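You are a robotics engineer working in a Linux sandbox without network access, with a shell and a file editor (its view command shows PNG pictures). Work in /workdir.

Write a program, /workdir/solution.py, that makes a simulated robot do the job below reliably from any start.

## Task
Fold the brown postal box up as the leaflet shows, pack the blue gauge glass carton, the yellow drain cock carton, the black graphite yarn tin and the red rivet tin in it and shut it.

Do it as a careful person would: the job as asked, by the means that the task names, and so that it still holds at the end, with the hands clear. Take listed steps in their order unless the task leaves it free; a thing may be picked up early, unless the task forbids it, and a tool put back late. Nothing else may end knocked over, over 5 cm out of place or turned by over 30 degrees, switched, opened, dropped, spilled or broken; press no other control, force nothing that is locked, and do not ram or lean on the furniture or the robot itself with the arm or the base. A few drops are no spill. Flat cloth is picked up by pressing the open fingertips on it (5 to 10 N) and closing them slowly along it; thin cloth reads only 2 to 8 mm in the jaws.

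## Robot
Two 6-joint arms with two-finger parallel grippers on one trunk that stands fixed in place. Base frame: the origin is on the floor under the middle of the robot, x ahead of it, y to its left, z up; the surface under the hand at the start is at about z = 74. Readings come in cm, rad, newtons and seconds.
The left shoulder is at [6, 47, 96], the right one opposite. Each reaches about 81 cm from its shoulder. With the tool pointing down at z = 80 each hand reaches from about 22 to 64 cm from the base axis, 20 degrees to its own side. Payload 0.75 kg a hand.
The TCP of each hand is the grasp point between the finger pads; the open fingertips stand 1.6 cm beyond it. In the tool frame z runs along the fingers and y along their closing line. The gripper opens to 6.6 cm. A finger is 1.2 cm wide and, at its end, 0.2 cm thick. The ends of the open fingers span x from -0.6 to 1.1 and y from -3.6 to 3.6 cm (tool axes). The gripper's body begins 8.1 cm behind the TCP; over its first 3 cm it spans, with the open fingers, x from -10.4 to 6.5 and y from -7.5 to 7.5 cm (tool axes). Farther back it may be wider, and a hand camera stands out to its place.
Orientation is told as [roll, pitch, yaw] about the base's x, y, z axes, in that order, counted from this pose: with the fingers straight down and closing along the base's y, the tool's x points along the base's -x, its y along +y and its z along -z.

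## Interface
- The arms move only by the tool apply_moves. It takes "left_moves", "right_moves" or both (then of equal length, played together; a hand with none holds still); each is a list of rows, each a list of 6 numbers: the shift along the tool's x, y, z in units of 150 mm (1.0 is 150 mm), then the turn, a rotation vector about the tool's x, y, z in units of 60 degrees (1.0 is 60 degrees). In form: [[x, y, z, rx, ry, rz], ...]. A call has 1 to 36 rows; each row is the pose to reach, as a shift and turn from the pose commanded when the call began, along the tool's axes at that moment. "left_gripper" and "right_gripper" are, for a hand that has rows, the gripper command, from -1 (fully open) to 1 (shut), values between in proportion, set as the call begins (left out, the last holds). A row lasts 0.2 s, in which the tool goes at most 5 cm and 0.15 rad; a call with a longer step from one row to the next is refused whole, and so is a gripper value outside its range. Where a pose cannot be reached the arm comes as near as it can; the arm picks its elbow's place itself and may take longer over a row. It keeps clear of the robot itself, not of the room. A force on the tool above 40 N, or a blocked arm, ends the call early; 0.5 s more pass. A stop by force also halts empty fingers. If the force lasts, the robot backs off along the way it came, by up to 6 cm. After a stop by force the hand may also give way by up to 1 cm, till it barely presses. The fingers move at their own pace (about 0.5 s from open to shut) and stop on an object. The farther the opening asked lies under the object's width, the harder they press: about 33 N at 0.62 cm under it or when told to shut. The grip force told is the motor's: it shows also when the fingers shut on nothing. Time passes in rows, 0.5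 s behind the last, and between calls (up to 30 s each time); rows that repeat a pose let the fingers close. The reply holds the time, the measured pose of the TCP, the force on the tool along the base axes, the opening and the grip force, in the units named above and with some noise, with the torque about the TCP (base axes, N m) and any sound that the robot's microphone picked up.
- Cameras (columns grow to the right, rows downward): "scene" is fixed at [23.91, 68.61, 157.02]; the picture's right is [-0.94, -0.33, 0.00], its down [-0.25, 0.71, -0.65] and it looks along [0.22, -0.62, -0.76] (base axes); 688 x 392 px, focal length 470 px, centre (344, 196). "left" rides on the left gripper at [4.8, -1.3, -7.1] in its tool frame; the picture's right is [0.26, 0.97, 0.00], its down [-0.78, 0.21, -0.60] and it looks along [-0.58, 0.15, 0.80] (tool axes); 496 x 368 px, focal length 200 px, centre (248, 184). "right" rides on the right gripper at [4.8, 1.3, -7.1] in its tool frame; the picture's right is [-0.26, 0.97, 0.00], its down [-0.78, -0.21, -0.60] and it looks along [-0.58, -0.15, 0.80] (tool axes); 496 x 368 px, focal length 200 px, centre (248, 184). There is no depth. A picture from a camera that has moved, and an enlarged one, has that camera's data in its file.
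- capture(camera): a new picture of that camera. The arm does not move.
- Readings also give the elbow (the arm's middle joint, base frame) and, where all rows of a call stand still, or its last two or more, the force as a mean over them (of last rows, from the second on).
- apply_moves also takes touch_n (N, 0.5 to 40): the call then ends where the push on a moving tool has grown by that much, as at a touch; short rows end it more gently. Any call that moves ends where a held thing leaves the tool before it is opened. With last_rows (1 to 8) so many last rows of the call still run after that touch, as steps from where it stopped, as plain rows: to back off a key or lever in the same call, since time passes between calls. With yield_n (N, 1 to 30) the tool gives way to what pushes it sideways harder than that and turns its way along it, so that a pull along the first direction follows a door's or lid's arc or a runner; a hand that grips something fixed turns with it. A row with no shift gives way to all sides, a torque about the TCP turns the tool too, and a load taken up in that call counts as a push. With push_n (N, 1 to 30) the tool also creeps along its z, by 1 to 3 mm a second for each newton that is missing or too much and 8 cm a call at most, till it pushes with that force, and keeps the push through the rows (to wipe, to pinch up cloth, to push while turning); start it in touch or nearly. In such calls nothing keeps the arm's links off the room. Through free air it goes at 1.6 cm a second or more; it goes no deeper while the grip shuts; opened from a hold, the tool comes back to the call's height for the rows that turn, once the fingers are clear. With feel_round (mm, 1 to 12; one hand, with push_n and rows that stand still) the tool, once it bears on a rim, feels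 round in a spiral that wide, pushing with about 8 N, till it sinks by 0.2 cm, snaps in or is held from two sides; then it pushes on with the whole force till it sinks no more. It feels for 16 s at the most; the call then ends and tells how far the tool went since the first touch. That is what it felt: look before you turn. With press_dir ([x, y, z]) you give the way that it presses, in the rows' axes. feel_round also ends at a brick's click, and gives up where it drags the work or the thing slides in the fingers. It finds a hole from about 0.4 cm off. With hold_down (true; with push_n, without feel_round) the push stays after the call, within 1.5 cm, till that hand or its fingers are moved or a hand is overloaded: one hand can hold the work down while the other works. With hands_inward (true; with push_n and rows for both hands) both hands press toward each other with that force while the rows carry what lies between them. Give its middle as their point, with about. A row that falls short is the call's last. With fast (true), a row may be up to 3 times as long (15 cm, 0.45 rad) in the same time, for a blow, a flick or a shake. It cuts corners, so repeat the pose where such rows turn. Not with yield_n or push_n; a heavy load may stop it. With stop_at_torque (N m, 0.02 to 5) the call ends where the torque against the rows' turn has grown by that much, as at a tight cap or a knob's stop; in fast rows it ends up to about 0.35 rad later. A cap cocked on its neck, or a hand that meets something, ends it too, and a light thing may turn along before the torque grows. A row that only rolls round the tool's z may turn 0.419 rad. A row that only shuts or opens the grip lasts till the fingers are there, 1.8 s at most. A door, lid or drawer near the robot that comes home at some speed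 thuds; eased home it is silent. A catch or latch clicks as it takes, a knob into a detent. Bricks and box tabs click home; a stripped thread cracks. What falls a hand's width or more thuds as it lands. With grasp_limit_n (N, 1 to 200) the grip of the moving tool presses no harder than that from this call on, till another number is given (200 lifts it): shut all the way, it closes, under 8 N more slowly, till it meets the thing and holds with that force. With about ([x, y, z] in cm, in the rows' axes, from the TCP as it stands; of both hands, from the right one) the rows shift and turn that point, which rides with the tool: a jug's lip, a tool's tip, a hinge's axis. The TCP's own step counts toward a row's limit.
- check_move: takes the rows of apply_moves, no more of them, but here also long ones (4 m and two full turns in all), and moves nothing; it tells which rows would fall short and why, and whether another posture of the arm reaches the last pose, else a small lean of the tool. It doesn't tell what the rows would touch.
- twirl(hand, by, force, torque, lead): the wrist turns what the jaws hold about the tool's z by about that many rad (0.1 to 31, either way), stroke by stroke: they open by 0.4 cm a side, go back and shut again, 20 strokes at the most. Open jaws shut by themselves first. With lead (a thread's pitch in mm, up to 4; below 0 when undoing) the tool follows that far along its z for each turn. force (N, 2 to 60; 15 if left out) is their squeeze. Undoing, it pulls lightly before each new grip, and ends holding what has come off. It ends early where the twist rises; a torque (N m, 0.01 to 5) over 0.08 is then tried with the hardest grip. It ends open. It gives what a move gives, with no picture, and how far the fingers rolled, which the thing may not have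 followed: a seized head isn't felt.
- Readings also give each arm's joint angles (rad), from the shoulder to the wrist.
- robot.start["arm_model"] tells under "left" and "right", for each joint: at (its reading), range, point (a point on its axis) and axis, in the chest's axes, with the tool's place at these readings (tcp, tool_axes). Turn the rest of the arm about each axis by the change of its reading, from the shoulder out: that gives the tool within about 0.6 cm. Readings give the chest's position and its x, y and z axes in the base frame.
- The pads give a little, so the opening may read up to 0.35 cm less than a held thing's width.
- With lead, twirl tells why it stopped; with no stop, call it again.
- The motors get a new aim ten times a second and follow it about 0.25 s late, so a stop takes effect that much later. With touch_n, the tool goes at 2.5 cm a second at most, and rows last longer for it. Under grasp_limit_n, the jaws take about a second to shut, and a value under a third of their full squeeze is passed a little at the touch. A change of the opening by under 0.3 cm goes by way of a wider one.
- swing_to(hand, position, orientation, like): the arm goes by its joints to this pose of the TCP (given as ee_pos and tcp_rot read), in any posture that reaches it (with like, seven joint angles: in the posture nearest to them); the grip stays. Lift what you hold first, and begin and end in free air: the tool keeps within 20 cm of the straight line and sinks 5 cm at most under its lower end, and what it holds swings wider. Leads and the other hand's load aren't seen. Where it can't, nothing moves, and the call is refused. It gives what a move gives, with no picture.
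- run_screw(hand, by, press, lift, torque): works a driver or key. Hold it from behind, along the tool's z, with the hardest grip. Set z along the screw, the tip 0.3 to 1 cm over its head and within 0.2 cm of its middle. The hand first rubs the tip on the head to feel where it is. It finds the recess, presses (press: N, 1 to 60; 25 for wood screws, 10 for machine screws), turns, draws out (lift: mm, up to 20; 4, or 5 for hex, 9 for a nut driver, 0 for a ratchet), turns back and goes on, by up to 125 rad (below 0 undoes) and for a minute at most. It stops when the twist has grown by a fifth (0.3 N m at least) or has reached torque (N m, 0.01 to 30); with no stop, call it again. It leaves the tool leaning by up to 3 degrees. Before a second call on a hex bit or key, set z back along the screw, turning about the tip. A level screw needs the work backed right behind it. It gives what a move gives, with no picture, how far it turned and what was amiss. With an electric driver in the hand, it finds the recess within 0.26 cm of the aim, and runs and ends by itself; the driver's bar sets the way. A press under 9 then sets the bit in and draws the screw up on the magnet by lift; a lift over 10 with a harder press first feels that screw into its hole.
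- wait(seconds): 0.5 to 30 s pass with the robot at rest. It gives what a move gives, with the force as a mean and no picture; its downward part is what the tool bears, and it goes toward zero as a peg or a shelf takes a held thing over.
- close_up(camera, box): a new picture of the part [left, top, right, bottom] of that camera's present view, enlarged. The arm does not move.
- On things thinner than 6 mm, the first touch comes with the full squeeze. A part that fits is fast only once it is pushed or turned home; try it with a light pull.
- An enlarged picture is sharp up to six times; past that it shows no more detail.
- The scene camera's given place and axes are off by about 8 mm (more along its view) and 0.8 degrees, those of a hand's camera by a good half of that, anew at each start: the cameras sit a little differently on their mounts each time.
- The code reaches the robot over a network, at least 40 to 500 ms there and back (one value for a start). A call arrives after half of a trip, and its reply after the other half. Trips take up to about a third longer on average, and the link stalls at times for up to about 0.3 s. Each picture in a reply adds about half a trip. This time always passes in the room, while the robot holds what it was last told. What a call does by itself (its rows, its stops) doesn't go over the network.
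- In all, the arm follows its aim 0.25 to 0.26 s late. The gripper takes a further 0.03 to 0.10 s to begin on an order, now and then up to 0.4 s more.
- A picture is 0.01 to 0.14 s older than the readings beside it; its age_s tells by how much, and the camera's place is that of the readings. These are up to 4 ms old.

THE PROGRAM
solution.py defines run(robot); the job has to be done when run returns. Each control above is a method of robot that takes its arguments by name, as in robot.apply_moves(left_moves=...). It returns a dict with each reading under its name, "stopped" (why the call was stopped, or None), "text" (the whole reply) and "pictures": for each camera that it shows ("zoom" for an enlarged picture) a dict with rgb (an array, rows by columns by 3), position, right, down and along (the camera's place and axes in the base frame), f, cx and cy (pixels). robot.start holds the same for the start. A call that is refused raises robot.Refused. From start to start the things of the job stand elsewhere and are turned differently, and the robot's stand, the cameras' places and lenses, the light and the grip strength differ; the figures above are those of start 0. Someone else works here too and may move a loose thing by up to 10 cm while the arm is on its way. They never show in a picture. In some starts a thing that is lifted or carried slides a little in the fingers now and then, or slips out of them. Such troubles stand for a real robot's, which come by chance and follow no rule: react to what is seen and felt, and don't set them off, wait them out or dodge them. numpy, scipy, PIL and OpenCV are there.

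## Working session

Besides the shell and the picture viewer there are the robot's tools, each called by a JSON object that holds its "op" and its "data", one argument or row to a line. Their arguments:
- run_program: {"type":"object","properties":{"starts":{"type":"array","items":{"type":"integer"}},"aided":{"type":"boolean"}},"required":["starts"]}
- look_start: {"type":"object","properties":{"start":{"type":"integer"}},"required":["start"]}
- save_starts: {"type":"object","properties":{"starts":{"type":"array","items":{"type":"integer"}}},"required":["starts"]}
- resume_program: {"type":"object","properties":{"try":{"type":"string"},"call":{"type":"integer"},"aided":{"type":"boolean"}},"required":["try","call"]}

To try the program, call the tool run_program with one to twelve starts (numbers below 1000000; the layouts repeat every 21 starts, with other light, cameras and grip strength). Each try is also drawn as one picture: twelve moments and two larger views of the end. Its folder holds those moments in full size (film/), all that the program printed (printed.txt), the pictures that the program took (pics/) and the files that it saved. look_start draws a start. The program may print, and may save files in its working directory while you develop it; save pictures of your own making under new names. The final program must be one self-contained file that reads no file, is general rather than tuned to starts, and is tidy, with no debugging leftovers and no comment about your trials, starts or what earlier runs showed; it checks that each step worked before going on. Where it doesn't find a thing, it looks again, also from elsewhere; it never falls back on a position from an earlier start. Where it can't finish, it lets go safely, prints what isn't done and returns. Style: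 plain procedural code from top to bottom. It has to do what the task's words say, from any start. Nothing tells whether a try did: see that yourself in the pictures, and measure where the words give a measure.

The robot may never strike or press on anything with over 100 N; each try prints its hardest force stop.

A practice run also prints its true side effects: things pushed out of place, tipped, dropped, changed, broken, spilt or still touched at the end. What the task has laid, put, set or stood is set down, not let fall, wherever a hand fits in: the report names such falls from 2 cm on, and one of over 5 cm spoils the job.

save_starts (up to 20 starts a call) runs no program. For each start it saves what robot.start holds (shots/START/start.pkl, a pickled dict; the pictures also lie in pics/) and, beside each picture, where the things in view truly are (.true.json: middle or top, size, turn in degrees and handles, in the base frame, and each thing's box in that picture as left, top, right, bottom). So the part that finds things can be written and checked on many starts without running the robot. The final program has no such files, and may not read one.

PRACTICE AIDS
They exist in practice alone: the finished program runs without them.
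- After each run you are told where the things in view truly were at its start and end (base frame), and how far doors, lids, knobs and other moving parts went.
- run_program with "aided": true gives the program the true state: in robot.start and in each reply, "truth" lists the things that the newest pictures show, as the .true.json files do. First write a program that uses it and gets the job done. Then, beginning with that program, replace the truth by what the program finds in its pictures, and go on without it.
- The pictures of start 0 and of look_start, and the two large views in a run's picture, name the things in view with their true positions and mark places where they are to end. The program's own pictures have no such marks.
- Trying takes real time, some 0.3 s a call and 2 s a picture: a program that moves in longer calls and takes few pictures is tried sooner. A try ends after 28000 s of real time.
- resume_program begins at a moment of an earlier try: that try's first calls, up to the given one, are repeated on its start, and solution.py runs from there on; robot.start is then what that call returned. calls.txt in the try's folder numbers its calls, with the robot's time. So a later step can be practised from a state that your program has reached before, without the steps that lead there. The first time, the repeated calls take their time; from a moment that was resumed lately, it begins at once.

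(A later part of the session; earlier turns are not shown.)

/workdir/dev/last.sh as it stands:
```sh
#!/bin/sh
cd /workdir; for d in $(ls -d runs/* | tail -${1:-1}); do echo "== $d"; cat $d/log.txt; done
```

{"op": "resume_program", "data": {
  "try": "072_start10",
  "call": 172,
  "aided": true
}}

```text
start 10: the program ran to its end; ended at 409 s after 14 calls; force stops 0; side effects: none; picture: runs/073_start10/film.png
truly, at the start (base frame, cm): brown postal box middle [42.6, 28.2, 74.1], turned -63.0 degrees; blue gauge glass carton middle [43.2, -1.3, 76.0], turned -82.0 degrees; brown postal box inside top [42.8, 28.2, 74.3], turned -63.0 degrees; yellow drain cock carton middle [31.6, -2.5, 76.0], turned -82.0 degrees; black graphite yarn tin middle [44.5, -10.4, 75.9], turned -82.0 degrees; red rivet tin middle [32.9, -11.6, 75.9], turned -82.0 degrees; order board middle [37.6, -5.9, 74.5], turned -82.0 degrees; brown postal box front wall middle [33.6, 23.6, 74.1], turned to -0.0 degrees (shut 90.0, open 0.0); brown postal box wall top middle [31.2, 22.3, 74.1], turned to -0.0 degrees (shut 90.0, open 0.0); brown postal box inner wall middle [28.8, 21.1, 74.1], turned to -0.0 degrees (shut 90.0, open 0.0); brown postal box right front ear middle [39.2, 12.3, 74.1], turned to -0.0 degrees (shut 90.0, open 0.0); brown postal box right side middle [48.3, 17.0, 74.1], turned to 0.0 degrees (shut 90.0, open 0.0); brown postal box left front ear middle [27.8, 34.7, 74.1], turned to -0.0 degrees (shut 90.0, open 0.0); brown postal box left side middle [36.9, 39.4, 74.1], turned to 0.0 degrees (shut 90.0, open 0.0); brown postal box back wall middle [51.6, 32.7, 74.1], turned to -0.0 degrees (shut 90.0, open 0.0); brown postal box right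 back ear middle [57.2, 21.5, 74.1], turned to 0.0 degrees (shut 90.0, open 0.0)
truly, at the end (base frame, cm): brown postal box middle [38.9, 16.3, 74.1], turned 4.0 degrees; blue gauge glass carton middle [43.2, -1.3, 76.0], turned -82.0 degrees; brown postal box inside top [38.9, 16.5, 74.3], turned 4.0 degrees; yellow drain cock carton middle [31.6, -2.5, 76.0], turned -82.0 degrees; black graphite yarn tin middle [44.5, -10.4, 75.9], turned -82.0 degrees; brown postal box left front ear middle [31.8, 8.2, 77.0], turned to 85.7 degrees (shut 90.0, open 0.0); brown postal box inner wall middle [39.5, 8.1, 79.3], turned to 59.9 degrees (shut 90.0, open 0.0); brown postal box wall top middle [39.6, 5.8, 78.3], turned to 50.3 degrees (shut 90.0, open 0.0); brown postal box front wall middle [39.5, 7.2, 76.0], turned to 51.7 degrees (shut 90.0, open 0.0); brown postal box left side middle [28.4, 15.5, 76.5], turned to 80.9 degrees (shut 90.0, open 0.0); brown postal box left back ear middle [30.5, 23.0, 76.9], turned to 91.3 degrees (shut 90.0, open 0.0); order board middle [37.6, -5.9, 74.5], turned -82.0 degrees; brown postal box right side middle [49.4, 17.0, 76.5], turned to 81.6 degrees (shut 90.0, open 0.0); brown postal box back wall middle [38.2, 26.3, 74.2], turned to 0.1 degrees (shut 90.0, open 0.0); brown postal box right back ear middle [46.2, 24.1, 76.9], turned to 91.8 degrees (shut 90.0, open 0.0); brown postal box left lid wing middle [25.9, 35.3, 74.2], turned to 0.2 degrees (shut 90.0, open 0.0)
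truly, parts that move: brown postal box front wall turns from 90 (shut) to 0 (open) degrees: -0 at the start, -0 to 91.3 on the way, 51.7 at the end; brown postal box wall top turns from 90 (shut) to 0 (open) degrees: -0 at the start, -0 to 97.6 on the way, 50.3 at the end; brown postal box inner wall turns from 90 (shut) to 0 (open) degrees: -0 at the start, -0 to 111.5 on the way, 59.9 at the end; brown postal box right front ear turns from 90 (shut) to 0 (open) degrees: -0 at the start, -0 to 108.3 on the way, 84 at the end; brown postal box right side turns from 90 (shut) to 0 (open) degrees: 0 at the start, 0 to 92 on the way, 81.6 at the end; brown postal box left front ear turns from 90 (shut) to 0 (open) degrees: -0 at the start, -0 to 108.6 on the way, 85.7 at the end; brown postal box left side turns from 90 (shut) to 0 (open) degrees: 0 at the start, 0 to 91.2 on the way, 80.9 at the end; brown postal box back wall turns from 90 (shut) to 0 (open) degrees: -0 at the start, -1.4 to 0.2 on the way, 0.1 at the end
```

```bash
sh /workdir/dev/last.sh | grep -v around | sed -E 's/ (lfe|rfe|trim)=([0-9]+|\[[^]]*\])//g' | cut -c1-230
```

```text
== runs/073_start10
resumed 380.0 380.0
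[squeezed] #173 t=381.8 box=[38.7, 16.2, 74.1] 94 ls=91 lbe=91 fw=89 wt=95 iw=65 | l off=[ 0.9 -0.1  0.2] F=[-3.  8. 18.] w=0.17 | r off=[-0.3  0.5  0.2] F=[ 8. 18. -0.] w=2.23
[astride -7.0 12] #174 t=384.4 box=[38.3, 16.4, 75.1] 95 tilt=7 ls=91 lbe=91 fw=89 wt=94 iw=66 | l off=[-0.1  0.5 -1.2] F=[  1.   1. -15.] w=0.25 | r off=[-0.6  0.7  0.6] F=[3. 8. 6.] w=2.31
  !! short left [ 0.08  1.33 -1.62] 2deg goal [28.35 16.64 82.3 ] #175
[astride -7.1 25] #175 t=386.9 box=[38.6, 16.2, 76.3] 95 tilt=17 ls=90 lbe=91 fw=90 wt=87 iw=73 | l off=[ 0.1  1.3 -1.6] F=[ -0.   7. -17.] w=0.25 | r off=[-0.3  0.7  0.9] F=[ -6. -13.  11.] w=2.53
  !! short left [ 0.28  1.43 -1.53] 3deg goal [28.35 16.64 82.3 ] #176
[astride -7.3 25] #176 t=388.7 box=[38.8, 16.4, 76.4] 96 tilt=17 ls=90 lbe=91 fw=90 wt=70 iw=110 | l off=[ 0.3  1.4 -1.5] F=[  1.   7. -14.] w=0.17 | r off=[0.  0.4 0.6] F=[4. 7. 5.] w=0.97
[astride -7.2 12] #177 t=391.3 box=[38.8, 16.1, 75.4] 94 tilt=8 ls=90 lbe=91 fw=90 wt=70 iw=110 | l off=[ 0.3  0.3 -0.7] F=[ 5. -3. -2.] w=0.16 | r off=[-0.2  0.1  0.2] F=[ -7. -19.   0.] w=0.81
[astride -7.1 0] #178 t=393.9 box=[38.8, 16.0, 74.3] 93 tilt=1 ls=90 lbe=91 fw=90 wt=68 iw=112 | l off=[ 0.3 -0.3 -0.1] F=[-0.  2. 13.] w=0.16 | r off=[-0.3  0.1  0. ] F=[ 5. 11.  2.] w=0.96
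[seated] #180 t=397.9 box=[38.9, 16.4, 74.1] 94 ls=90 lbe=91 fw=90 wt=70 iw=108 | l off=[ 0.4 -0.1 -0.2] F=[ 0.  2. 12.] w=0.16 | r off=[ 0.2  0.4 -0.4] F=[ -6. -14.   9.] w=1.22
  !! short right [-0.43  0.34 -2.5 ] 0deg goal [33.31  8.17 85.62] #182
[released] #185 t=406.2 box=[38.9, 16.3, 74.1] 94 ls=81 lbe=91 fw=52 wt=50 iw=60 | l off=[-0.  -0.  -0.6] F=[ 6. -7. -6.] w=3.47
```

```bash
cd /workdir/dev/v2; ls -la; wc -l *.py; cat a_model.py b_arms.py
```

```text
total 88
drwxr-xr-x 2 agent agent  4096 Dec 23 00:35 .
drwxr-xr-x 5 agent agent  4096 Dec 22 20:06 ..
-rw-r--r-- 1 agent agent  5824 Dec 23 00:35 a_model.py
-rw-r--r-- 1 agent agent  8758 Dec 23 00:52 b_arms.py
-rw-r--r-- 1 agent agent 11211 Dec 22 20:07 c_vision.py
-rw-r--r-- 1 agent agent 19663 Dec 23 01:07 d_steps.py
-rw-r--r-- 1 agent agent   368 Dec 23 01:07 e.py
-rw-r--r-- 1 agent agent  1298 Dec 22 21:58 e_fr.py
-rw-r--r-- 1 agent agent   858 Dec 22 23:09 e_k.py
-rw-r--r-- 1 agent agent   197 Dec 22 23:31 e_l.py
-rw-r--r-- 1 agent agent   836 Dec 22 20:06 off.py
-rw-r--r-- 1 agent agent  5292 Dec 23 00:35 y_dev.py
  154 a_model.py
  198 b_arms.py
  228 c_vision.py
  439 d_steps.py
   12 e.py
   21 e_fr.py
   20 e_k.py
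    7 e_l.py
   15 off.py
   89 y_dev.py
 1183 total
import cv2
import numpy as np
from scipy.spatial.transform import Rotation

HANDS = ('left', 'right')
OTHER = {'left': 'right', 'right': 'left'}
SHOULDER = {'left': np.array([6.0, 47.0, 96.0]), 'right': np.array([6.0, -47.0, 96.0])}
X, Y, Z = np.eye(3)
TOOL_DOWN = np.diag([-1.0, 1.0, -1.0])
BENCH = 74.0
CARD = 0.3


def mirrored(points):
    return [(u, -v) for u, v in points]


def both_halves(points):
    return points + mirrored(points)[::-1]


# The blank, flat, in cm: u runs from the front wall to the lid and v to the left.
# name: (parent, point on the crease, way from the crease to the free edge, outline)
SIDE = [(-7.4, 10.16), (-7.4, 14.95), (7.35, 14.95), (7.35, 10.16)]
FRONT_EAR = [(-7.33, 14.79), (-11.35, 14.79), (-13.3, 13.85), (-13.3, 10.47), (-7.33, 10.47)]
BACK_EAR = [(7.33, 14.74), (10.85, 14.74), (12.85, 13.72), (12.85, 10.45), (7.33, 10.45)]
WING = [(13.1, 9.72), (13.25, 10.43), (13.75, 11.23), (14.65, 12.05), (16.0, 12.88), (17.5, 13.61),
        (24.5, 13.61), (26.0, 9.72)]
INNER_WALL = [(-13.14, 9.9), (-17.8, 9.64), (-17.8, 7.35), (-18.3, 7.1), (-18.3, 4.25), (-17.8, 4.0)]
PANELS = {
    'base': (None, (0, 0), (1, 0), both_halves([(-7.66, 10.16), (7.66, 10.16)])),
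    'left side': ('base', (0, 10.16), (0, 1), SIDE),
    'right side': ('base', (0, -10.16), (0, -1), mirrored(SIDE)),
    'left front ear': ('left side', (-7.33, 12.6), (-1, 0), FRONT_EAR),
    'right front ear': ('right side', (-7.33, -12.6), (-1, 0), mirrored(FRONT_EAR)),
    'left back ear': ('left side', (7.33, 12.6), (1, 0), BACK_EAR),
    'right back ear': ('right side', (7.33, -12.6), (1, 0), mirrored(BACK_EAR)),
    'front wall': ('base', (-7.66, 0), (-1, 0), both_halves([(-7.66, 10.25), (-12.47, 10.3)])),
    'wall top': ('front wall', (-12.47, 0), (-1, 0), both_halves([(-12.47, 9.9), (-13.14, 9.9)])),
    'inner wall': ('wall top', (-13.14, 0), (-1, 0), both_halves(INNER_WALL)),
    'back wall': ('base', (7.66, 0), (1, 0), both_halves([(7.66, 10.14), (12.47, 10.12)])),
    'lid': ('back wall', (12.47, 0), (1, 0), both_halves([(12.47, 9.72), (26.72, 9.72)])),
    'left lid wing': ('lid', (20.5, 9.72), (0, 1), WING),
    'right lid wing': ('lid', (20.5, -9.72), (0, -1), mirrored(WING)),
    'tuck flap': ('lid', (26.72, 0), (1, 0), both_halves([(26.72, 9.15), (30.63, 7.97)])),
}

# How far off the readings may be: a camera's shift (cm) and turn (rad), an arm's shift and joint offsets.
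HAND_SPREAD = np.array([0.4, 0.4, 0.6] + [0.008] * 3 + [0.6] * 3 + [0.008, 0.012, 0.001, 0.012, 0.05, 0.05, 0.05])
ERROR_SPREAD = {'left': HAND_SPREAD, 'right': HAND_SPREAD, 'scene': np.array([0.8, 0.8, 1.3] + [0.014] * 3)}

# How far a joint trails its command (rad), and per cm of lever: the friction under load, and the sag.
FRICTION = np.array([2, 0, 0, 0, 3, 3, 3]) * 1e-3
LOAD_FRICTION = np.array([0, 0.25, 0, 0.25, 0, 0, 0]) * 1e-3
SAG = np.array([0, 0.34, 0, 0.25, 0, 0, 0]) * 1e-3

state = {'aim': {}, 'trim': {hand: np.zeros(3) for hand in HANDS}}


# ---------------------------------------------------------------- geometry

def unit(v):
    v = np.asarray(v, float)
    return v / np.linalg.norm(v)


def rotation(vector):
    return cv2.Rodrigues(np.asarray(vector, float))[0]


def turn(axis, degrees):
    return rotation(unit(axis) * np.radians(degrees))


def rotation_vector(R):
    return Rotation.from_matrix(R).as_rotvec()


def sin(degrees):
    return np.sin(np.radians(degrees))


def cos(degrees):
    return np.cos(np.radians(degrees))


def axes(z, x):
    """Tool axes with the fingers along z and the hand camera on the side of x."""
    z = unit(z)
    x = unit(x - z * (x @ z))
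    return np.column_stack([x, np.cross(z, x), z])


def tip_pose(tip, R, y=0.0):
    """The TCP pose that puts a fingertip (y cm off the middle) at tip."""
    return np.asarray(tip, float) - R @ np.array([0.25, y, 1.6]), R


def swung(pose, point, axis, degrees):
    Q = turn(axis, degrees)
    return point + Q @ (pose[0] - point), Q @ pose[1]


def shifted(pose, shift):
    return pose[0] + shift, pose[1]


def steps(start, end, size):
    return np.linspace(start, end, int(np.ceil(abs(end - start) / size)) + 1)[1:]


def box_axes(box):
    """Middle of the box's floor on the bench, and the ways to its back and to its left."""
    return (np.array([box['x'], box['y'], BENCH]), np.array([cos(box['yaw']), sin(box['yaw']), 0]),
            np.array([-sin(box['yaw']), cos(box['yaw']), 0]))


def box_point(box, u, v, w=0.0):
    origin, U, V = box_axes(box)
    return origin + u * U + v * V + w * Z


def moved(box, shift, yaw=0.0):
    return {**box, 'x': box['x'] + shift[0], 'y': box['y'] + shift[1], 'yaw': box['yaw'] + yaw}


def panel_frames(box):
    """For each panel (R, t): the point (u, v, 0) of the flat blank lies at R (u, v, 0) + t."""
    frames = {}
    for name, (parent, point, way, _) in PANELS.items():
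        if parent is None:
            Q, foot = turn(box_axes(box)[2], -box.get('tilt', 0)), box_point(box, -7.8, 0)
            frames[name] = Q @ turn(Z, box['yaw']), foot + Q @ (box_point(box, 0, 0, CARD / 2) - foot)
        else:
            R, t = frames[parent]
            point = np.array([*point, 0.0])
            Q = rotation(np.radians(box[name]) * np.array([way[1], -way[0], 0]))
            frames[name] = R @ Q, t + R @ (point - Q @ point)
    return frames


def on_panel(box, name, u, v, w=0.0):
    R, t = panel_frames(box)[name]
    return R @ [u, v, w] + t


def crease(box, name):
    """A flap's crease: its middle, the way to the free edge when unfolded, the parent's inner normal
    and the axis about which the flap folds."""
    parent, point, way, _ = PANELS[name]
    R, t = panel_frames(box)[parent]
    out, normal = R @ np.array([*way, 0.0]), R[:, 2]
    return R @ np.array([*point, 0.0]) + t, out, normal, np.cross(out, normal)



# ---------------------------------------------------------------- the arms
# Poses are (position, axes) as they truly are. The readings are off by the errors in state['errors'],
# which calibrate() measures: for each camera its shift and turn, and for a hand also its arm's shift
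# and the offsets of its joints.

def chain(hand, angles):
    """The TCP's pose at these joint angles, and each joint's place and axis."""
    model = state['arms'][hand]
    R, t, points, ways = np.eye(3), state['chest'], [], []
    for point, axis, at, angle in zip(model['point'], model['axis'], model['at'], angles):
        points.append(R @ point + t)
        ways.append(R @ axis)
        Q = rotation(axis * (angle - at))
        R, t = R @ Q, t + R @ (point - Q @ point)
    return R @ model['tcp'] + t, R @ model['tool_axes'].T, np.array(points), np.array(ways)


def arm_error(hand, angles, errors):
    """(Q, t): what is read at p lies truly at Q p + t."""
    p0, R0 = chain(hand, angles)[:2]
    p1, R1 = chain(hand, angles + errors[9:])[:2]
    Q = R1 @ R0.T
    return Q, p1 + errors[6:9] - Q @ p0


def joints_for(hand, pose, angles):
    """The joint readings that come nearest to a pose, starting from angles, and whether they reach it."""
    errors, (low, high) = state['errors'][hand], state['arms'][hand]['range'].T
    for _ in range(50):
        p, R, points, ways = chain(hand, angles + errors[9:])
        miss = np.r_[(pose[0] - p - errors[6:9]) / 20, rotation_vector(pose[1] @ R.T)]
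        if np.linalg.norm(miss) < 2e-3:
            return angles, True
        J = np.hstack([np.cross(ways, p - points) / 20, ways]).T
        change = J.T @ np.linalg.solve(J @ J.T + 1e-3 * np.eye(6), miss)
        angles = np.clip(angles + change * min(1, 0.3 / np.abs(change).max()), low * 0.98, high * 0.98)
    return angles, False


def between(start, end, count):
    """So many poses at even steps, the last of them the end."""
    w = rotation_vector(start[1].T @ end[1])
    return [(start[0] + (end[0] - start[0]) * share, start[1] @ rotation(w * share))
            for share in np.arange(1, count + 1) / count]


def along(poses, step, angle):
    """The poses, with as many between them as keep each step and turn this small."""
    path = poses[:1]
    for start, end in zip(poses, poses[1:]):
        size = max(np.linalg.norm(end[0] - start[0]) / step, np.linalg.norm(rotation_vector(start[1].T @ end[1])) / angle)
        path += between(start, end, max(1, int(np.ceil(size - 1e-6))))
    return path


def posture_for(hand, poses):
    """The joint readings at the first pose from which the arm follows the rest best, and whether it can."""
    way = poses[0][0] - SHOULDER[hand]
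    waist = np.arctan2(way[1], way[0]) * state['arms'][hand]['axis'][0, 2]
    choices = []
    for forearm, roll in ((0, 0), (0, -2), (0, 2), (1.5, -2), (1.5, 1), (-1.5, 2), (-1.5, -1)):
        first = angles = joints_for(hand, poses[0], np.array([waist, 0.4, 0, 1.7, forearm, 1.0, roll]))[0]
        misses = 0
        for pose in along(poses, 6, 0.4):
            angles, reached = joints_for(hand, pose, angles)
            misses += not reached
        choices.append((misses, abs(first[4]), list(first)))
        if misses == 0 and abs(first[4]) < 1.6:
            break
    misses, _, first = min(choices)
    return np.array(first), misses == 0


def as_read(hand, pose, angles):
    Q, t = arm_error(hand, angles, state['errors'][hand])
    return Q.T @ (pose[0] - t), Q.T @ pose[1]


def joints(hand):
    return np.array(state['reading'][hand + '_joint angles'])


def measured(hand):
    reading = state['reading']
    Q, t = arm_error(hand, joints(hand), state['errors'][hand])
    R = Rotation.from_euler('xyz', reading[hand + '_tcp_rot']).as_matrix() @ TOOL_DOWN
    return Q @ reading[hand + '_ee_pos'] + t, Q @ R


def fingertip(hand, y=0.0):
    p, R = measured(hand)
    return p + R @ [0.25, y, 1.6]


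def opening(hand):
    return state['reading'][hand + '_gripper_width']


def note(reply):
    state['reading'] = reply
    dev_note(reply)  #DEV
    return reply['stopped'] or ('out of reach' if 'out of reach' in reply['text'] else None)


def command_for(hand, pose, angles, drift):
    """The command that brings the soft joints to this pose: it leads each joint by its friction, the way it
    has been moving (drift, -1 to 1), and lifts shoulder and elbow by their sag."""
    p0, R0, points, ways = chain(hand, angles)
    lever = np.cross(ways, p0 - points)[:, 2]
    p1, R1 = chain(hand, angles + (FRICTION + LOAD_FRICTION * np.abs(lever)) * drift + SAG * lever)[:2]
    p, R = as_read(hand, pose, angles)
    return p + p1 - p0 + state['trim'][hand], R1 @ R0.T @ R


def take_up(hand):
    """After a stop the hand is commanded to where it stands."""
    pose = measured(hand)
    state['aim'][hand] = {'command': as_read(hand, pose, joints(hand)), 'drift': np.zeros(7)}
    state[hand] = pose


def aims_along(hand, path):
    aims, drift, angles = [], state['aim'][hand]['drift'], joints_for(hand, state[hand], joints(hand))[0]
    for pose in path:
        last, (angles, reached) = angles, joints_for(hand, pose, angles)
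        drift = np.clip(drift + np.clip((angles - last) * 100, -1, 1), -1, 1)
        aims.append({'pose': pose, 'command': command_for(hand, pose, angles, drift), 'drift': drift})
        dev_row(hand, pose, angles, reached)  #DEV
    return aims


def play(paths, **options):
    """Take each hand through its poses, one a row. Returns why the arms were stopped, or None."""
    aims = {hand: aims_along(hand, path) for hand, path in paths.items()}
    for first in range(0, max(map(len, paths.values())), 36):
        for hand in paths:
            (p0, R0), part = state['aim'][hand]['command'], aims[hand][first:first + 36]
            options[hand + '_moves'] = [np.r_[R0.T @ (p - p0) / 15, rotation_vector(R0.T @ R) * 3 / np.pi].tolist()
                                        for p, R in (aim['command'] for aim in part)]
            state[hand], state['aim'][hand] = part[-1]['pose'], part[-1]
        stopped = note(state['robot'].apply_moves(**options))
        for hand in paths:
            goal = state[hand]  #DEV
            if stopped:
                take_up(hand)
            dev_moved(hand, goal, options)  #DEV
        if stopped:
            return stopped
    return None


def move(hand, poses, step=3.5, width=None, hold=0, angle=0.115, other=None, **options):
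    """Take a hand through the poses in straight lines, and the other hand to its pose if one is given."""
    paths = {hand: along([state[hand]] + ([poses] if isinstance(poses, tuple) else poses), step, angle)[1:]}
    if other is not None:
        count = max(len(paths[hand]), len(along([state[OTHER[hand]], other], step, angle)) - 1)
        paths = {hand: between(state[hand], poses, count), OTHER[hand]: between(state[OTHER[hand]], other, count)}
    if width is not None:
        options[hand + '_gripper'] = float(np.clip(1 - width / 3.3, -1, 1))
    return play({hand: path + path[-1:] * hold for hand, path in paths.items()}, **options)


def swing(hand, pose, then=()):
    """Go by the joints to a pose in free air, in a posture that suits the poses to come."""
    angles, fine = posture_for(hand, [pose, *then])
    if not fine: log('  !! no posture', hand, pose[0])  #DEV
    drift, state['trim'][hand] = np.clip((angles - joints(hand)) * 50, -1, 1), np.zeros(3)
    p, R = command_for(hand, pose, angles, drift)
    orientation = Rotation.from_matrix(R @ TOOL_DOWN).as_euler('xyz')
    note(state['robot'].swing_to(hand=hand, position=p.tolist(), orientation=orientation.tolist(), like=angles.tolist()))
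    state[hand], state['aim'][hand] = pose, {'command': (p, R), 'drift': drift}
    dev_moved(hand, pose, {})  #DEV


def grip(hand, width, rows=4):
    move(hand, state[hand], width=width, hold=rows - 1)


def push(hand, way, force, rows, path=None, **options):
    """Creep along way till the hand pushes with that force, and keep that up along the path."""
    way = as_read(hand, state[hand], joints(hand))[1].T @ way
    return move(hand, path or state[hand], hold=rows, push_n=force, press_dir=way.tolist(), **options)


def trim(hand):
    """The hand stands in free air: from now on aim off by as much as it misses its place."""
    state['trim'][hand] = np.clip(state['trim'][hand] + state[hand][0] - measured(hand)[0], -2.5, 2.5)


def lean_for(hand, tip, way, least=0.0, reach=56.5):
    """The least lean of the fingers toward way, in degrees, with which the wrist is within reach."""
    for lean in np.arange(least, 66, 1.0):
        wrist = tip - 21.6 * (sin(lean) * way - cos(lean) * Z)
        if np.linalg.norm(wrist - SHOULDER[hand]) < reach:
            break
    return lean
```

```bash
cd /workdir/dev/v2; cat d_steps.py
```

```text
# ---------------------------------------------------------------- steps

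class Failed(Exception):
    """A step that could not be done."""


def begin(robot):
    start = robot.start
    state.update(robot=robot, chest=np.array(start['chest position'], float),
                 arms={hand: {key: np.array(value, float) for key, value in start['arm_model'][hand].items()}
                       for hand in HANDS},
                 errors={camera: np.zeros(len(spread)) for camera, spread in ERROR_SPREAD.items()})
    note(start)
    for hand in HANDS:
        take_up(hand)


def park(hand):
    side = 1 if hand == 'left' else -1
    swing(hand, (np.array([30.0, 56.0, 102.0]) if hand == 'left' else np.array([32.0, -30.0, 98.0]), TOOL_DOWN))


def level(azimuth):
    return np.array([cos(azimuth), sin(azimuth), 0.0])


def leaning(way, lean):
    return sin(lean) * way - cos(lean) * Z


def camera_on(target, R, distance):
    """The pose of a hand with these axes whose camera sees the target just beyond the fingertips."""
    return target - distance * R @ unit([-0.35, 0, 1]) - R @ [4.8, 0, -7.1], R


def view_from(hand, target, azimuth, lean, camera, distance):
    """Look at the target with the fingers leaning toward azimuth, or as near to that as the arm reaches."""
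    toward = unit((target - SHOULDER[hand]) * [1, 1, 0])
    for share in np.arange(0, 1.01, 0.1):
        fingers = (1 - share) * leaning(level(azimuth), lean) + share * leaning(toward, 50)
        pose = camera_on(target, axes(fingers, level(camera)), distance)
        if posture_for(hand, [shifted(pose, 2 * toward)])[1] and pose[0][2] > BENCH + 12:
            swing(hand, pose)
            note(state['robot'].wait(seconds=0.5))
            return [look(hand)]
    return []


def find_blank():
    flat = {'x': 40.0, 'y': 22.0, 'yaw': 0.0, **{name: 0.0 for name in list(PANELS)[1:]}}
    park('left')
    park('right')
    views = [look('scene')]
    return refine(search_place(flat, views, 18, 60), views)


def calibrate(box):
    """Look at the flat blank from many sides, to learn how far the readings of arms and cameras are off."""
    middle = box_point(box, 4, 0)
    views = [look('scene')]
    for azimuth, lean, camera, distance in ((-90, 48, 180, 32), (0, 35, 180, 32), (0, 35, 90, 32), (-90, 15, 90, 32),
                                            (90, 30, 180, 30), (180, 15, 180, 34), (-90, 30, -110, 32), (0, 0, 180, 38)):
        views += view_from('left', middle, azimuth, lean, camera, distance)
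    park('left')
    for azimuth, lean, camera, distance in ((90, 50, -90, 36), (90, 45, 180, 34), (60, 20, 180, 36), (90, 25, -20, 36),
                                            (120, 25, -90, 36), (20, 40, -130, 34)):
        views += view_from('right', box_point(box, 2, -6), azimuth, lean, camera, distance)
    park('right')
    views.append(look('scene'))
    return fit_errors(box, views)


def hold_down(box, u, v, force=16):
    """The right hand presses the card onto the bench at (u, v), and goes on pressing."""
    tip = box_point(box, u, v, CARD)
    way = unit((tip - SHOULDER['right']) * [1, 1, 0])
    pose = tip_pose(tip, axes(leaning(way, lean_for('right', tip, way, least=25)), -way))
    swing('right', shifted(pose, 10 * Z))
    move('right', shifted(pose, 2 * Z), step=2, width=0, hold=1)
    move('right', shifted(state['right'], (pose[0] - measured('right')[0]) - 0.6 * way), step=1.0, hold=1)
    status(f"down {fingertip('right') - tip}", ['right'])  #DEV
    push('right', -Z, force, 7, hold_down=True)
    status(f"hold {fingertip('right') - tip}", ['right'])  #DEV


def let_go(hand='right', rise=16.0):
    """Lift a pressing hand off; its command lies some way under the surface."""
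    move(hand, shifted(state[hand], rise * Z), step=2.5)
    swing(hand, measured(hand))


def slide_blank(box, shift):
    """Press a fingertip on the floor of the box and slide it over the bench."""
    pose = tip_pose(box_point(box, 0, 0, CARD), TOOL_DOWN)
    swing('left', shifted(pose, 9 * Z))
    move('left', shifted(pose, 0.2 * Z), step=1.5, width=0, hold=1)
    push('left', -Z, 4, 5)
    push('left', -Z, 4, 1, [shifted(state['left'], (shift + unit(shift)) * k / 8) for k in range(1, 9)])
    let_go('left', 9)
    return moved(box, shift)


def prise_up(box, u):
    """With the right side held down, a fingertip pushes against the blank's left edge, lifts it by friction
    and bends the left side, so that its edge stays off the bench."""
    _, U, V = box_axes(box)
    R = axes(leaning(-V, 61), -U)
    start = tip_pose(box_point(box, u, 15.8, 0.3), R, 3.3)
    swing('left', shifted(start, 8 * Z))
    move('left', shifted(start, 0.5 * Z), step=1.5, hold=1, width=6.6)
    move('left', shifted(start, -0.9 * Z), step=0.1, touch_n=3)
    gap = (fingertip('left', 3.3) - box_point(box, u, 14.3)) @ V
    move('left', shifted(state['left'], 0.1 * Z - gap * V), step=0.3)
    push('left', -V, 7, 3)
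    edge = fingertip('left', 3.3)
    status(f"poke v={(edge - box_point(box, 0, 0)) @ V:.2f} z={edge[2] - BENCH:.2f}", ['left'])  #DEV
    hinge, shift = edge - 25.1 * V, measured('left')[0] - state['left'][0]
    state['left'], aim = shifted(state['left'], shift), state['aim']['left']
    aim['command'] = shifted(aim['command'], shift)
    touching = state['left']

    def lifted(angle, inward):
        return swung(shifted(touching, -inward * V), hinge, U, angle)

    move('left', [lifted(angle, angle / 30) for angle in np.r_[1:6, 7:32:2]], hold=1)
    status(f"lifted reach {np.linalg.norm(fingertip('left', 3.3) - hinge):.1f}", ['left'])  #DEV
    path = [lifted(angle, inward) for angle, inward in ((26, 0.2), (21, -0.6), (16, -1.4), (11, -2.4))]
    move('left', path + [shifted(path[-1], 5 * V + 3 * Z)], step=2)
    status('released', ['left'])  #DEV


def pinch_pose(box, name, angle, lift, camera, depth=2.8, offset=0.0):
    """The hand's pose with the flap between the jaws at this angle, the fingertips depth cm from its crease
    and the crease lift cm above its place."""
    point, out, normal, axis = crease(box, name)
    way = cos(angle) * out + sin(angle) * normal
    side = axis if axis @ camera > 0 else -axis
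    return tip_pose(point + lift * Z + depth * way - offset * side, axes(-way, side))


def holds_card(hand='left'):
    return 0.1 < opening(hand) < 1.3


def raised(box, tilt, angle, lift=0.0):
    """The left hand's pose at the left side when the floor is tilted about its right crease."""
    _, U, V = box_axes(box)
    return pinch_pose(moved(box, 20.3 * (cos(tilt) - 1) * V), 'left side', angle, 20.3 * sin(tilt) + lift, -U)


def scoop_left_side(box):
    """Slip the lower finger under the left side and pinch it. Returns whether it is in the jaws."""
    _, U, V = box_axes(box)
    R = axes(leaning(-V, 61), -U)
    path = [tip_pose(box_point(box, 0, v, w), R, 3.3) for v, w in ((16.3, 0.85), (13.6, 0.85), (12.6, 1.6), (11.9, 2.4))]
    swing('left', shifted(path[0], 7 * Z))
    move('left', path[0], step=1.5, hold=1, width=6.6)
    move('left', path[1:], step=0.6, hold=1)
    status('around', ['left'])  #DEV
    move('left', raised(box, 11, 29, 0.3), step=0.5, hold=3, width=0)
    status('pinched', ['left'])  #DEV
    return holds_card()


def fold_left_side(box, goal):
    U = box_axes(box)[1]
    push('right', -Z, 12, 3, hold_down=True)
    path = [raised(box, tilt, tilt + 10, -0.2) for tilt in (25, 35, 45, 55, 65, 72)]
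    path += [raised(box, tilt, 80) for tilt in (55, 40, 25)]
    move('left', path[:6], step=2, hold=1)
    status('raised', HANDS)  #DEV
    shot('raised', 22)  #DEV
    move('left', path[6:], step=2.5)
    let_go()
    park('right')
    move('left', pinch_pose(box, 'left side', 80, 0.8, -U), step=1)
    half = {**goal, 'yaw': box['yaw'] * 0.7}
    move('left', [pinch_pose(b, 'left side', 80, 0.8, -box_axes(b)[1]) for b in (half, goal)], step=1.5, angle=0.07)
    status('reposed', ['left'])  #DEV
    over_fold(goal, 'left side', -box_axes(goal)[1], 80)


def over_fold(box, name, camera, start, end=147):
    """Fold the pinched side over as far as the gripper's body allows, and let it spring back."""
    go('left', [pinch_pose(box, name, a, 0.2, camera) for a in steps(start, end, 7)], hold=3)
    status(f'{name} {end}', ['left'])  #DEV
    go('left', [pinch_pose(box, name, a, 0.2, camera) for a in steps(end, 98, 7)], hold=1)
    release(4.5)


def release(width=3.5, back=8.0, hand='left'):
    grip(hand, width, 3)
    move(hand, shifted(state[hand], -back * state[hand][1][:, 2]), step=2)
    status('released', [hand])  #DEV


def fold_right_side(box):
    _, U, V = box_axes(box)
    angle = max(40, box['right side'])
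    grasp = pinch_pose(box, 'right side', angle, 0.3, -U)
    swing('left', shifted(grasp, -2.5 * V + 9 * Z), [pinch_pose(box, 'right side', a, 0, -U) for a in (40, 90, 147)])
    away = -4.5 * grasp[1][:, 2]
    move('left', [shifted(grasp, away), grasp], step=1.2, hold=1, width=4.0)
    status('around', ['left'])  #DEV
    grip('left', 0)
    status('pinched', ['left'])  #DEV
    if not holds_card():
        raise Failed('the right side is not in the jaws')
    over_fold(box, 'right side', -U, angle)


def ear_pose(box, name, angle, side=None, far=3.3, high=0.5):
    """The hand's pose with an ear between the jaws, the fingers coming down along its crease."""
    point, flat, normal, axis = crease({**box, PANELS[name][0]: side} if side else box, name)
    up, way = axis * np.sign(axis[2]), cos(angle) * flat + sin(angle) * normal
    return tip_pose(point + far * way + high * up, axes(-up, way))


def fold_ear(box, name, end=160, strokes=1, back=95):
    """Roll an ear about its crease. That leans outward meanwhile, so the bench keeps the box from turning along."""
    start = box[name]
    path = [ear_pose(box, name, a, 72, 3.6, 0.9) for a in steps(start, end, 6.5)]
    take('left', ear_pose(box, name, start, None, 3.6, 0.9), name, path)
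    go('left', path, hold=5)
    for _ in range(strokes - 1):
        go('left', [ear_pose(box, name, a, 72, 3.6, 0.9) for a in np.r_[steps(end, back, 6.5), steps(back, end, 6.5)]], hold=5)
    status(f'{name} {end}', ['left'])  #DEV
    go('left', [ear_pose(box, name, a, side, 3.6, 0.9) for a, side in ((135, 74), (112, 82))], hold=1)
    release(4.5, 7)


def side_grasp(box, name, u, angle, slant):
    """The hand's pose with a side between the jaws at u, the fingers slanting so far toward the box's front."""
    _, U, V = box_axes(box)
    point, out, normal, _ = crease(box, name)
    up = cos(angle) * out + sin(angle) * normal
    return tip_pose(point + u * U + 1.8 * up, axes(-cos(slant) * up - sin(slant) * U, -U))


def take(hand, grasp, what, then=(), width=3.2):
    """Come along the fingers to the grasp and pinch the card there."""
    back = -grasp[1][:, 2]
    swing(hand, shifted(grasp, 9 * back), [grasp, *then])
    move(hand, [shifted(grasp, 4 * back), grasp], step=1.3, width=width, hold=1)
    status('around', [hand])  #DEV
    move(hand, grasp, width=0, hold=3)
    if not holds_card(hand):
        raise Failed(f'the {what} is not in the jaws')


def tip_forward(box, goal, name, tilt):
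    """Carry the box by an ear to its place and tip it forward there: the bench bends the front wall up."""
    V = box_axes(goal)[2]
    grasp = shifted(ear_pose(goal, name, 88, side=88), 0.3 * Z)
    path = [swung(grasp, crease(goal, 'front wall')[0] + 0.3 * Z, V, -a) for a in np.linspace(0, tilt, 7)]
    take('left', ear_pose(box, name, box[name]), name, path)
    move('left', [shifted(state['left'], 0.3 * Z), grasp], step=1.2, angle=0.06, hold=1)
    status('placed', ['left'])  #DEV
    move('left', path[1:4], step=2.5, hold=1)
    status('half', ['left'])  #DEV
    move('left', path[4:], step=2.5, hold=1)
    status('tipped', ['left'])  #DEV
    shot('tipped', 22)  #DEV
    move('left', path[-2::-1], step=2.5, hold=1)
    release(2.5, 7)


def go(hand, poses, **options):
    stopped = move(hand, poses, **options)
    if stopped:
        raise Failed(f'the {hand} hand was stopped: {stopped}')


def shove(hand, pose, **options):
    """Go to a pose with card between the jaws that is not meant to stay there."""
    for _ in range(3):
        stopped = move(hand, pose, **options)
        if not stopped or 'left the tool' not in stopped:
            return stopped


def left_hold(box, angle, lift=0.0):
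    return shifted(side_grasp(box, 'left side', 3, angle, 22), lift * Z)


def turn_box(box, goal):
    """The left hand takes the box by its left side and slides it round till its front faces the right hand."""
    angle = box['left side']
    path = [left_hold({**goal, 'y': max(box['y'], goal['y'] + 3), 'yaw': yaw}, angle + 4, 0.3)
            for yaw in np.linspace(box['yaw'] + 10, goal['yaw'], 6)] + [left_hold(goal, angle + 4)]
    take('left', left_hold(box, angle), 'left side', path)
    go('left', [left_hold(box, angle + 4, 0.3)] + path, step=1.3, angle=0.07, hold=1)
    status('turned', ['left'])  #DEV


def roll_front_wall(box):
    """The left hand holds the box; a finger of the right pushes the front wall up and rolls the inner
    wall over the ears; then the jaws squeeze both walls till the tabs drop into their slots."""
    _, U, V = box_axes(box)

    def on_inner_wall(angles, far):
        R, t = panel_frames({**box, **dict(zip(('front wall', 'wall top', 'inner wall'), angles))})['inner wall']
        return R @ [-13.14 - far, 5.5, -CARD / 2] + t

    def at(u, w):
        return box_point(box, u, 5.5, w)

    swing('right', pusher(box, at(-18.9, 10), 12), [pusher(box, at(-8, 4), 14)])
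    go('right', pusher(box, at(-18.9, 4), 12), step=1.5, width=0, hold=1)
    trim('right')
    go('right', [pusher(box, at(u, w), 12) for u, w in ((-18.9, 1.7), (-17.7, 1.7))], step=0.6, hold=1)
    status('first', HANDS)  #DEV
    go('right', [pusher(box, at(u, w), 12) for u, w in ((-17.0, 2.6), (-16.0, 4.1), (-14.7, 5.8))], step=0.6, hold=1)
    status('up', HANDS)  #DEV
    go('right', pusher(box, at(-14.0, 6.6), 12, 5.8), width=5.8, step=1.5, hold=2)
    status('open', HANDS)  #DEV
    box = moved(box, -9 * U)
    go('left', left_hold(box, 78), step=0.8, other=pusher(box, at(-9.0, 7.5), 10, 5.8), hold=1)
    status('dragged', HANDS)  #DEV
    box = moved(box, 3.5 * V)
    go('left', left_hold(box, 92), angle=0.06, other=pusher(box, at(-8.6, 7.8), 10, 5.8), hold=1)
    push('left', -Z, 16, 5, hold_down=True)
    status('held', HANDS)  #DEV
    shot('held')  #DEV
    box = true_box()  #DEV
    trim('right')
    go('right', [pusher(box, on_inner_wall(angles, 3.6), 10, 5.8) for angles in ((88, 15, 10), (90, 30, 20))], step=0.6, hold=1)
    status('bent', HANDS)  #DEV
    shot('bent')  #DEV
    go('right', [pusher(box, on_inner_wall(angles, 3.5), 14, 5.8) for angles in ((90, 44, 34), (90, 54, 42))], step=0.6, hold=1)
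    status('over', HANDS)  #DEV
    shot('over')  #DEV
    for u, w, lean, width, slant in ((-3.6, 4.0, 12, 4.9, 0), (-4.1, 3.3, 6, 4.3, 4), (-3.9, 2.4, 0, 4.6, 12),
                                     (-4.6, 1.2, 0, 4.0, 12)):
        shove('right', pusher(box, at(u, w), lean, width, slant), width=width, step=0.6, hold=1)
        status(f'down {w}', HANDS)  #DEV
    return box


def pusher(box, tip, lean, width=0.0, slant=0):
    """The right hand's pose with the back of its far fingertip at tip, leaning as little as it can."""
    _, U, V = box_axes(box)
    lean = lean_for('right', tip - width / 2 * U + 21.6 * sin(slant) * V, U, least=lean, reach=57.2)
    R = axes(leaning(U, lean) * cos(slant) - sin(slant) * V, V)
    return tip_pose(tip, R, np.sign(R[:, 1] @ U) * (width / 2 + 0.2))


def squeeze_front_wall(box):
    """The jaws squeeze both walls together. The left hand tips the box, so that they press low on the inner wall."""
    V = box_axes(box)[2]

    def astride(tilt, u, w, **options):
        tip = on_panel({**box, 'tilt': tilt * 0.7}, 'base', u, 5.5, w)
        held = swung(left_hold(box, 91, 0.4), box_point(box, -7.8, 0), V, -tilt)
        shove('right', pusher(box, tip, 0, 0, 12), width=0, step=0.6, hold=4, other=swung(held, held[0], V, tilt / 2), **options)
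        status(f'astride {u} {tilt}', HANDS)  #DEV

    shove('right', pusher(box, box_point(box, -7.0, 5.5, 0.9), 0, 0, 12), width=0, hold=4)
    status('squeezed', HANDS)  #DEV
    astride(12, -7.0, 0.3, grasp_limit_n=13)
    astride(25, -7.1, 0.0)
    astride(25, -7.3, 0.3, grasp_limit_n=200)
    astride(12, -7.2, 0.8)
    astride(0, -7.1, 0.9)
    move('right', state['right'], width=0, hold=4, grasp_limit_n=8)
    push('right', -Z, 12, 6)
    status('seated', HANDS)  #DEV
    move('right', state['right'], width=3, hold=3, grasp_limit_n=200)
    let_go('right', 9)
    release(3.5)
    park('left')


def press_wall_top(box):
    """Press the top of the front wall till its tabs click into the floor."""
    U = box_axes(box)[1]
    tip = box_point(box, -7.2, 1, 5.1)
    pose = tip_pose(tip, axes(leaning(U, lean_for('right', tip, U)), -U))
    swing('right', shifted(pose, 6 * Z))
    go('right', shifted(pose, 1.5 * Z), step=1.5, width=0, hold=1)
    trim('right')
    go('right', shifted(pose, 0.2 * Z), hold=1)
    push('right', -Z, 20, 9)
    status('pressed', ['right'])  #DEV
    let_go('right', 9)


def front_grasp(box, v=4.0, slant=12):
    """The right hand's pose with the finished front wall between its jaws."""
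    _, V, up = panel_frames(box)['base'][0].T
    return tip_pose(on_panel(box, 'base', -7.33, v, 1.6), axes(-cos(slant) * up - sin(slant) * V, V))


def raise_back_wall(box):
    """The right hand tips the box forward, so that the left gets under the lid and pushes the back wall up."""
    _, U, V = box_axes(box)

    def behind(radius, angle, tilt, lean):
        tip = on_panel({**box, 'tilt': tilt, 'back wall': angle, 'lid': 0}, 'lid', 7.66 + radius, 3, -0.3)
        return tip_pose(tip, axes(leaning(-U, lean), V))

    go('right', front_grasp({**box, 'tilt': 20}), hold=1)
    status('tilted', ['right'])  #DEV
    under = behind(17, -15, 20, 60)
    swing('left', shifted(under, 11 * U + 6 * Z), [under, behind(7, 95, 12, 50)])
    go('left', [shifted(under, 8 * U), under], step=2.5, width=0)
    status('under', HANDS)  #DEV
    shot('under', 24, 10)  #DEV
    go('left', [behind(17, a, 20, 60) for a in (0, 15, 30, 40)], step=2.5)
    go('left', behind(13, 62, 12, 60), step=2, other=front_grasp({**box, 'tilt': 12}))
    status('rising', HANDS)  #DEV
    go('left', [behind(r, a, 12, 55) for r, a in ((10, 74), (7.5, 86), (6.5, 100))], step=1.2, hold=2)
    status('upright', HANDS)  #DEV
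    shot('upright', 24, 10)  #DEV
    go('left', [behind(r, a, 12, 60) for r, a in ((12, 70), (17, 50), (21, 35), (28, 30))], step=2.5)
    status('back', HANDS)  #DEV


def wing_pose(box, name, angle, slant):
    """The hand's pose with a wing's front end between the jaws, the fingers slanting from along its crease."""
    point, flat, normal, _ = crease(box, name)
    ahead, way = panel_frames(box)['lid'][0][:, 0], cos(angle) * flat + sin(angle) * normal
    return point + 3.5 * ahead + 2.8 * way, axes(-cos(slant) * ahead - sin(slant) * way, way)


def fold_wing(box, name, end=165):
    path = [wing_pose(box, name, a, np.interp(a, [20, 100], [0, 25])) for a in steps(0, end, 7)]
    take('left', wing_pose(box, name, 0, 0), name, path, width=6.0)
    status('pinched', HANDS)  #DEV
    go('left', path[:13], hold=1)
    true_look(True); status('half', HANDS)  #DEV
    go('left', path[13:], hold=3)
    true_look(True); status(f'{name} {end}', HANDS)  #DEV
    shot(name[0] + 'wing', 20, 14)  #DEV
    go('left', path[:11:-1], hold=1)
    release(3.5, 8)
    true_look(True); status('rest')  #DEV
```

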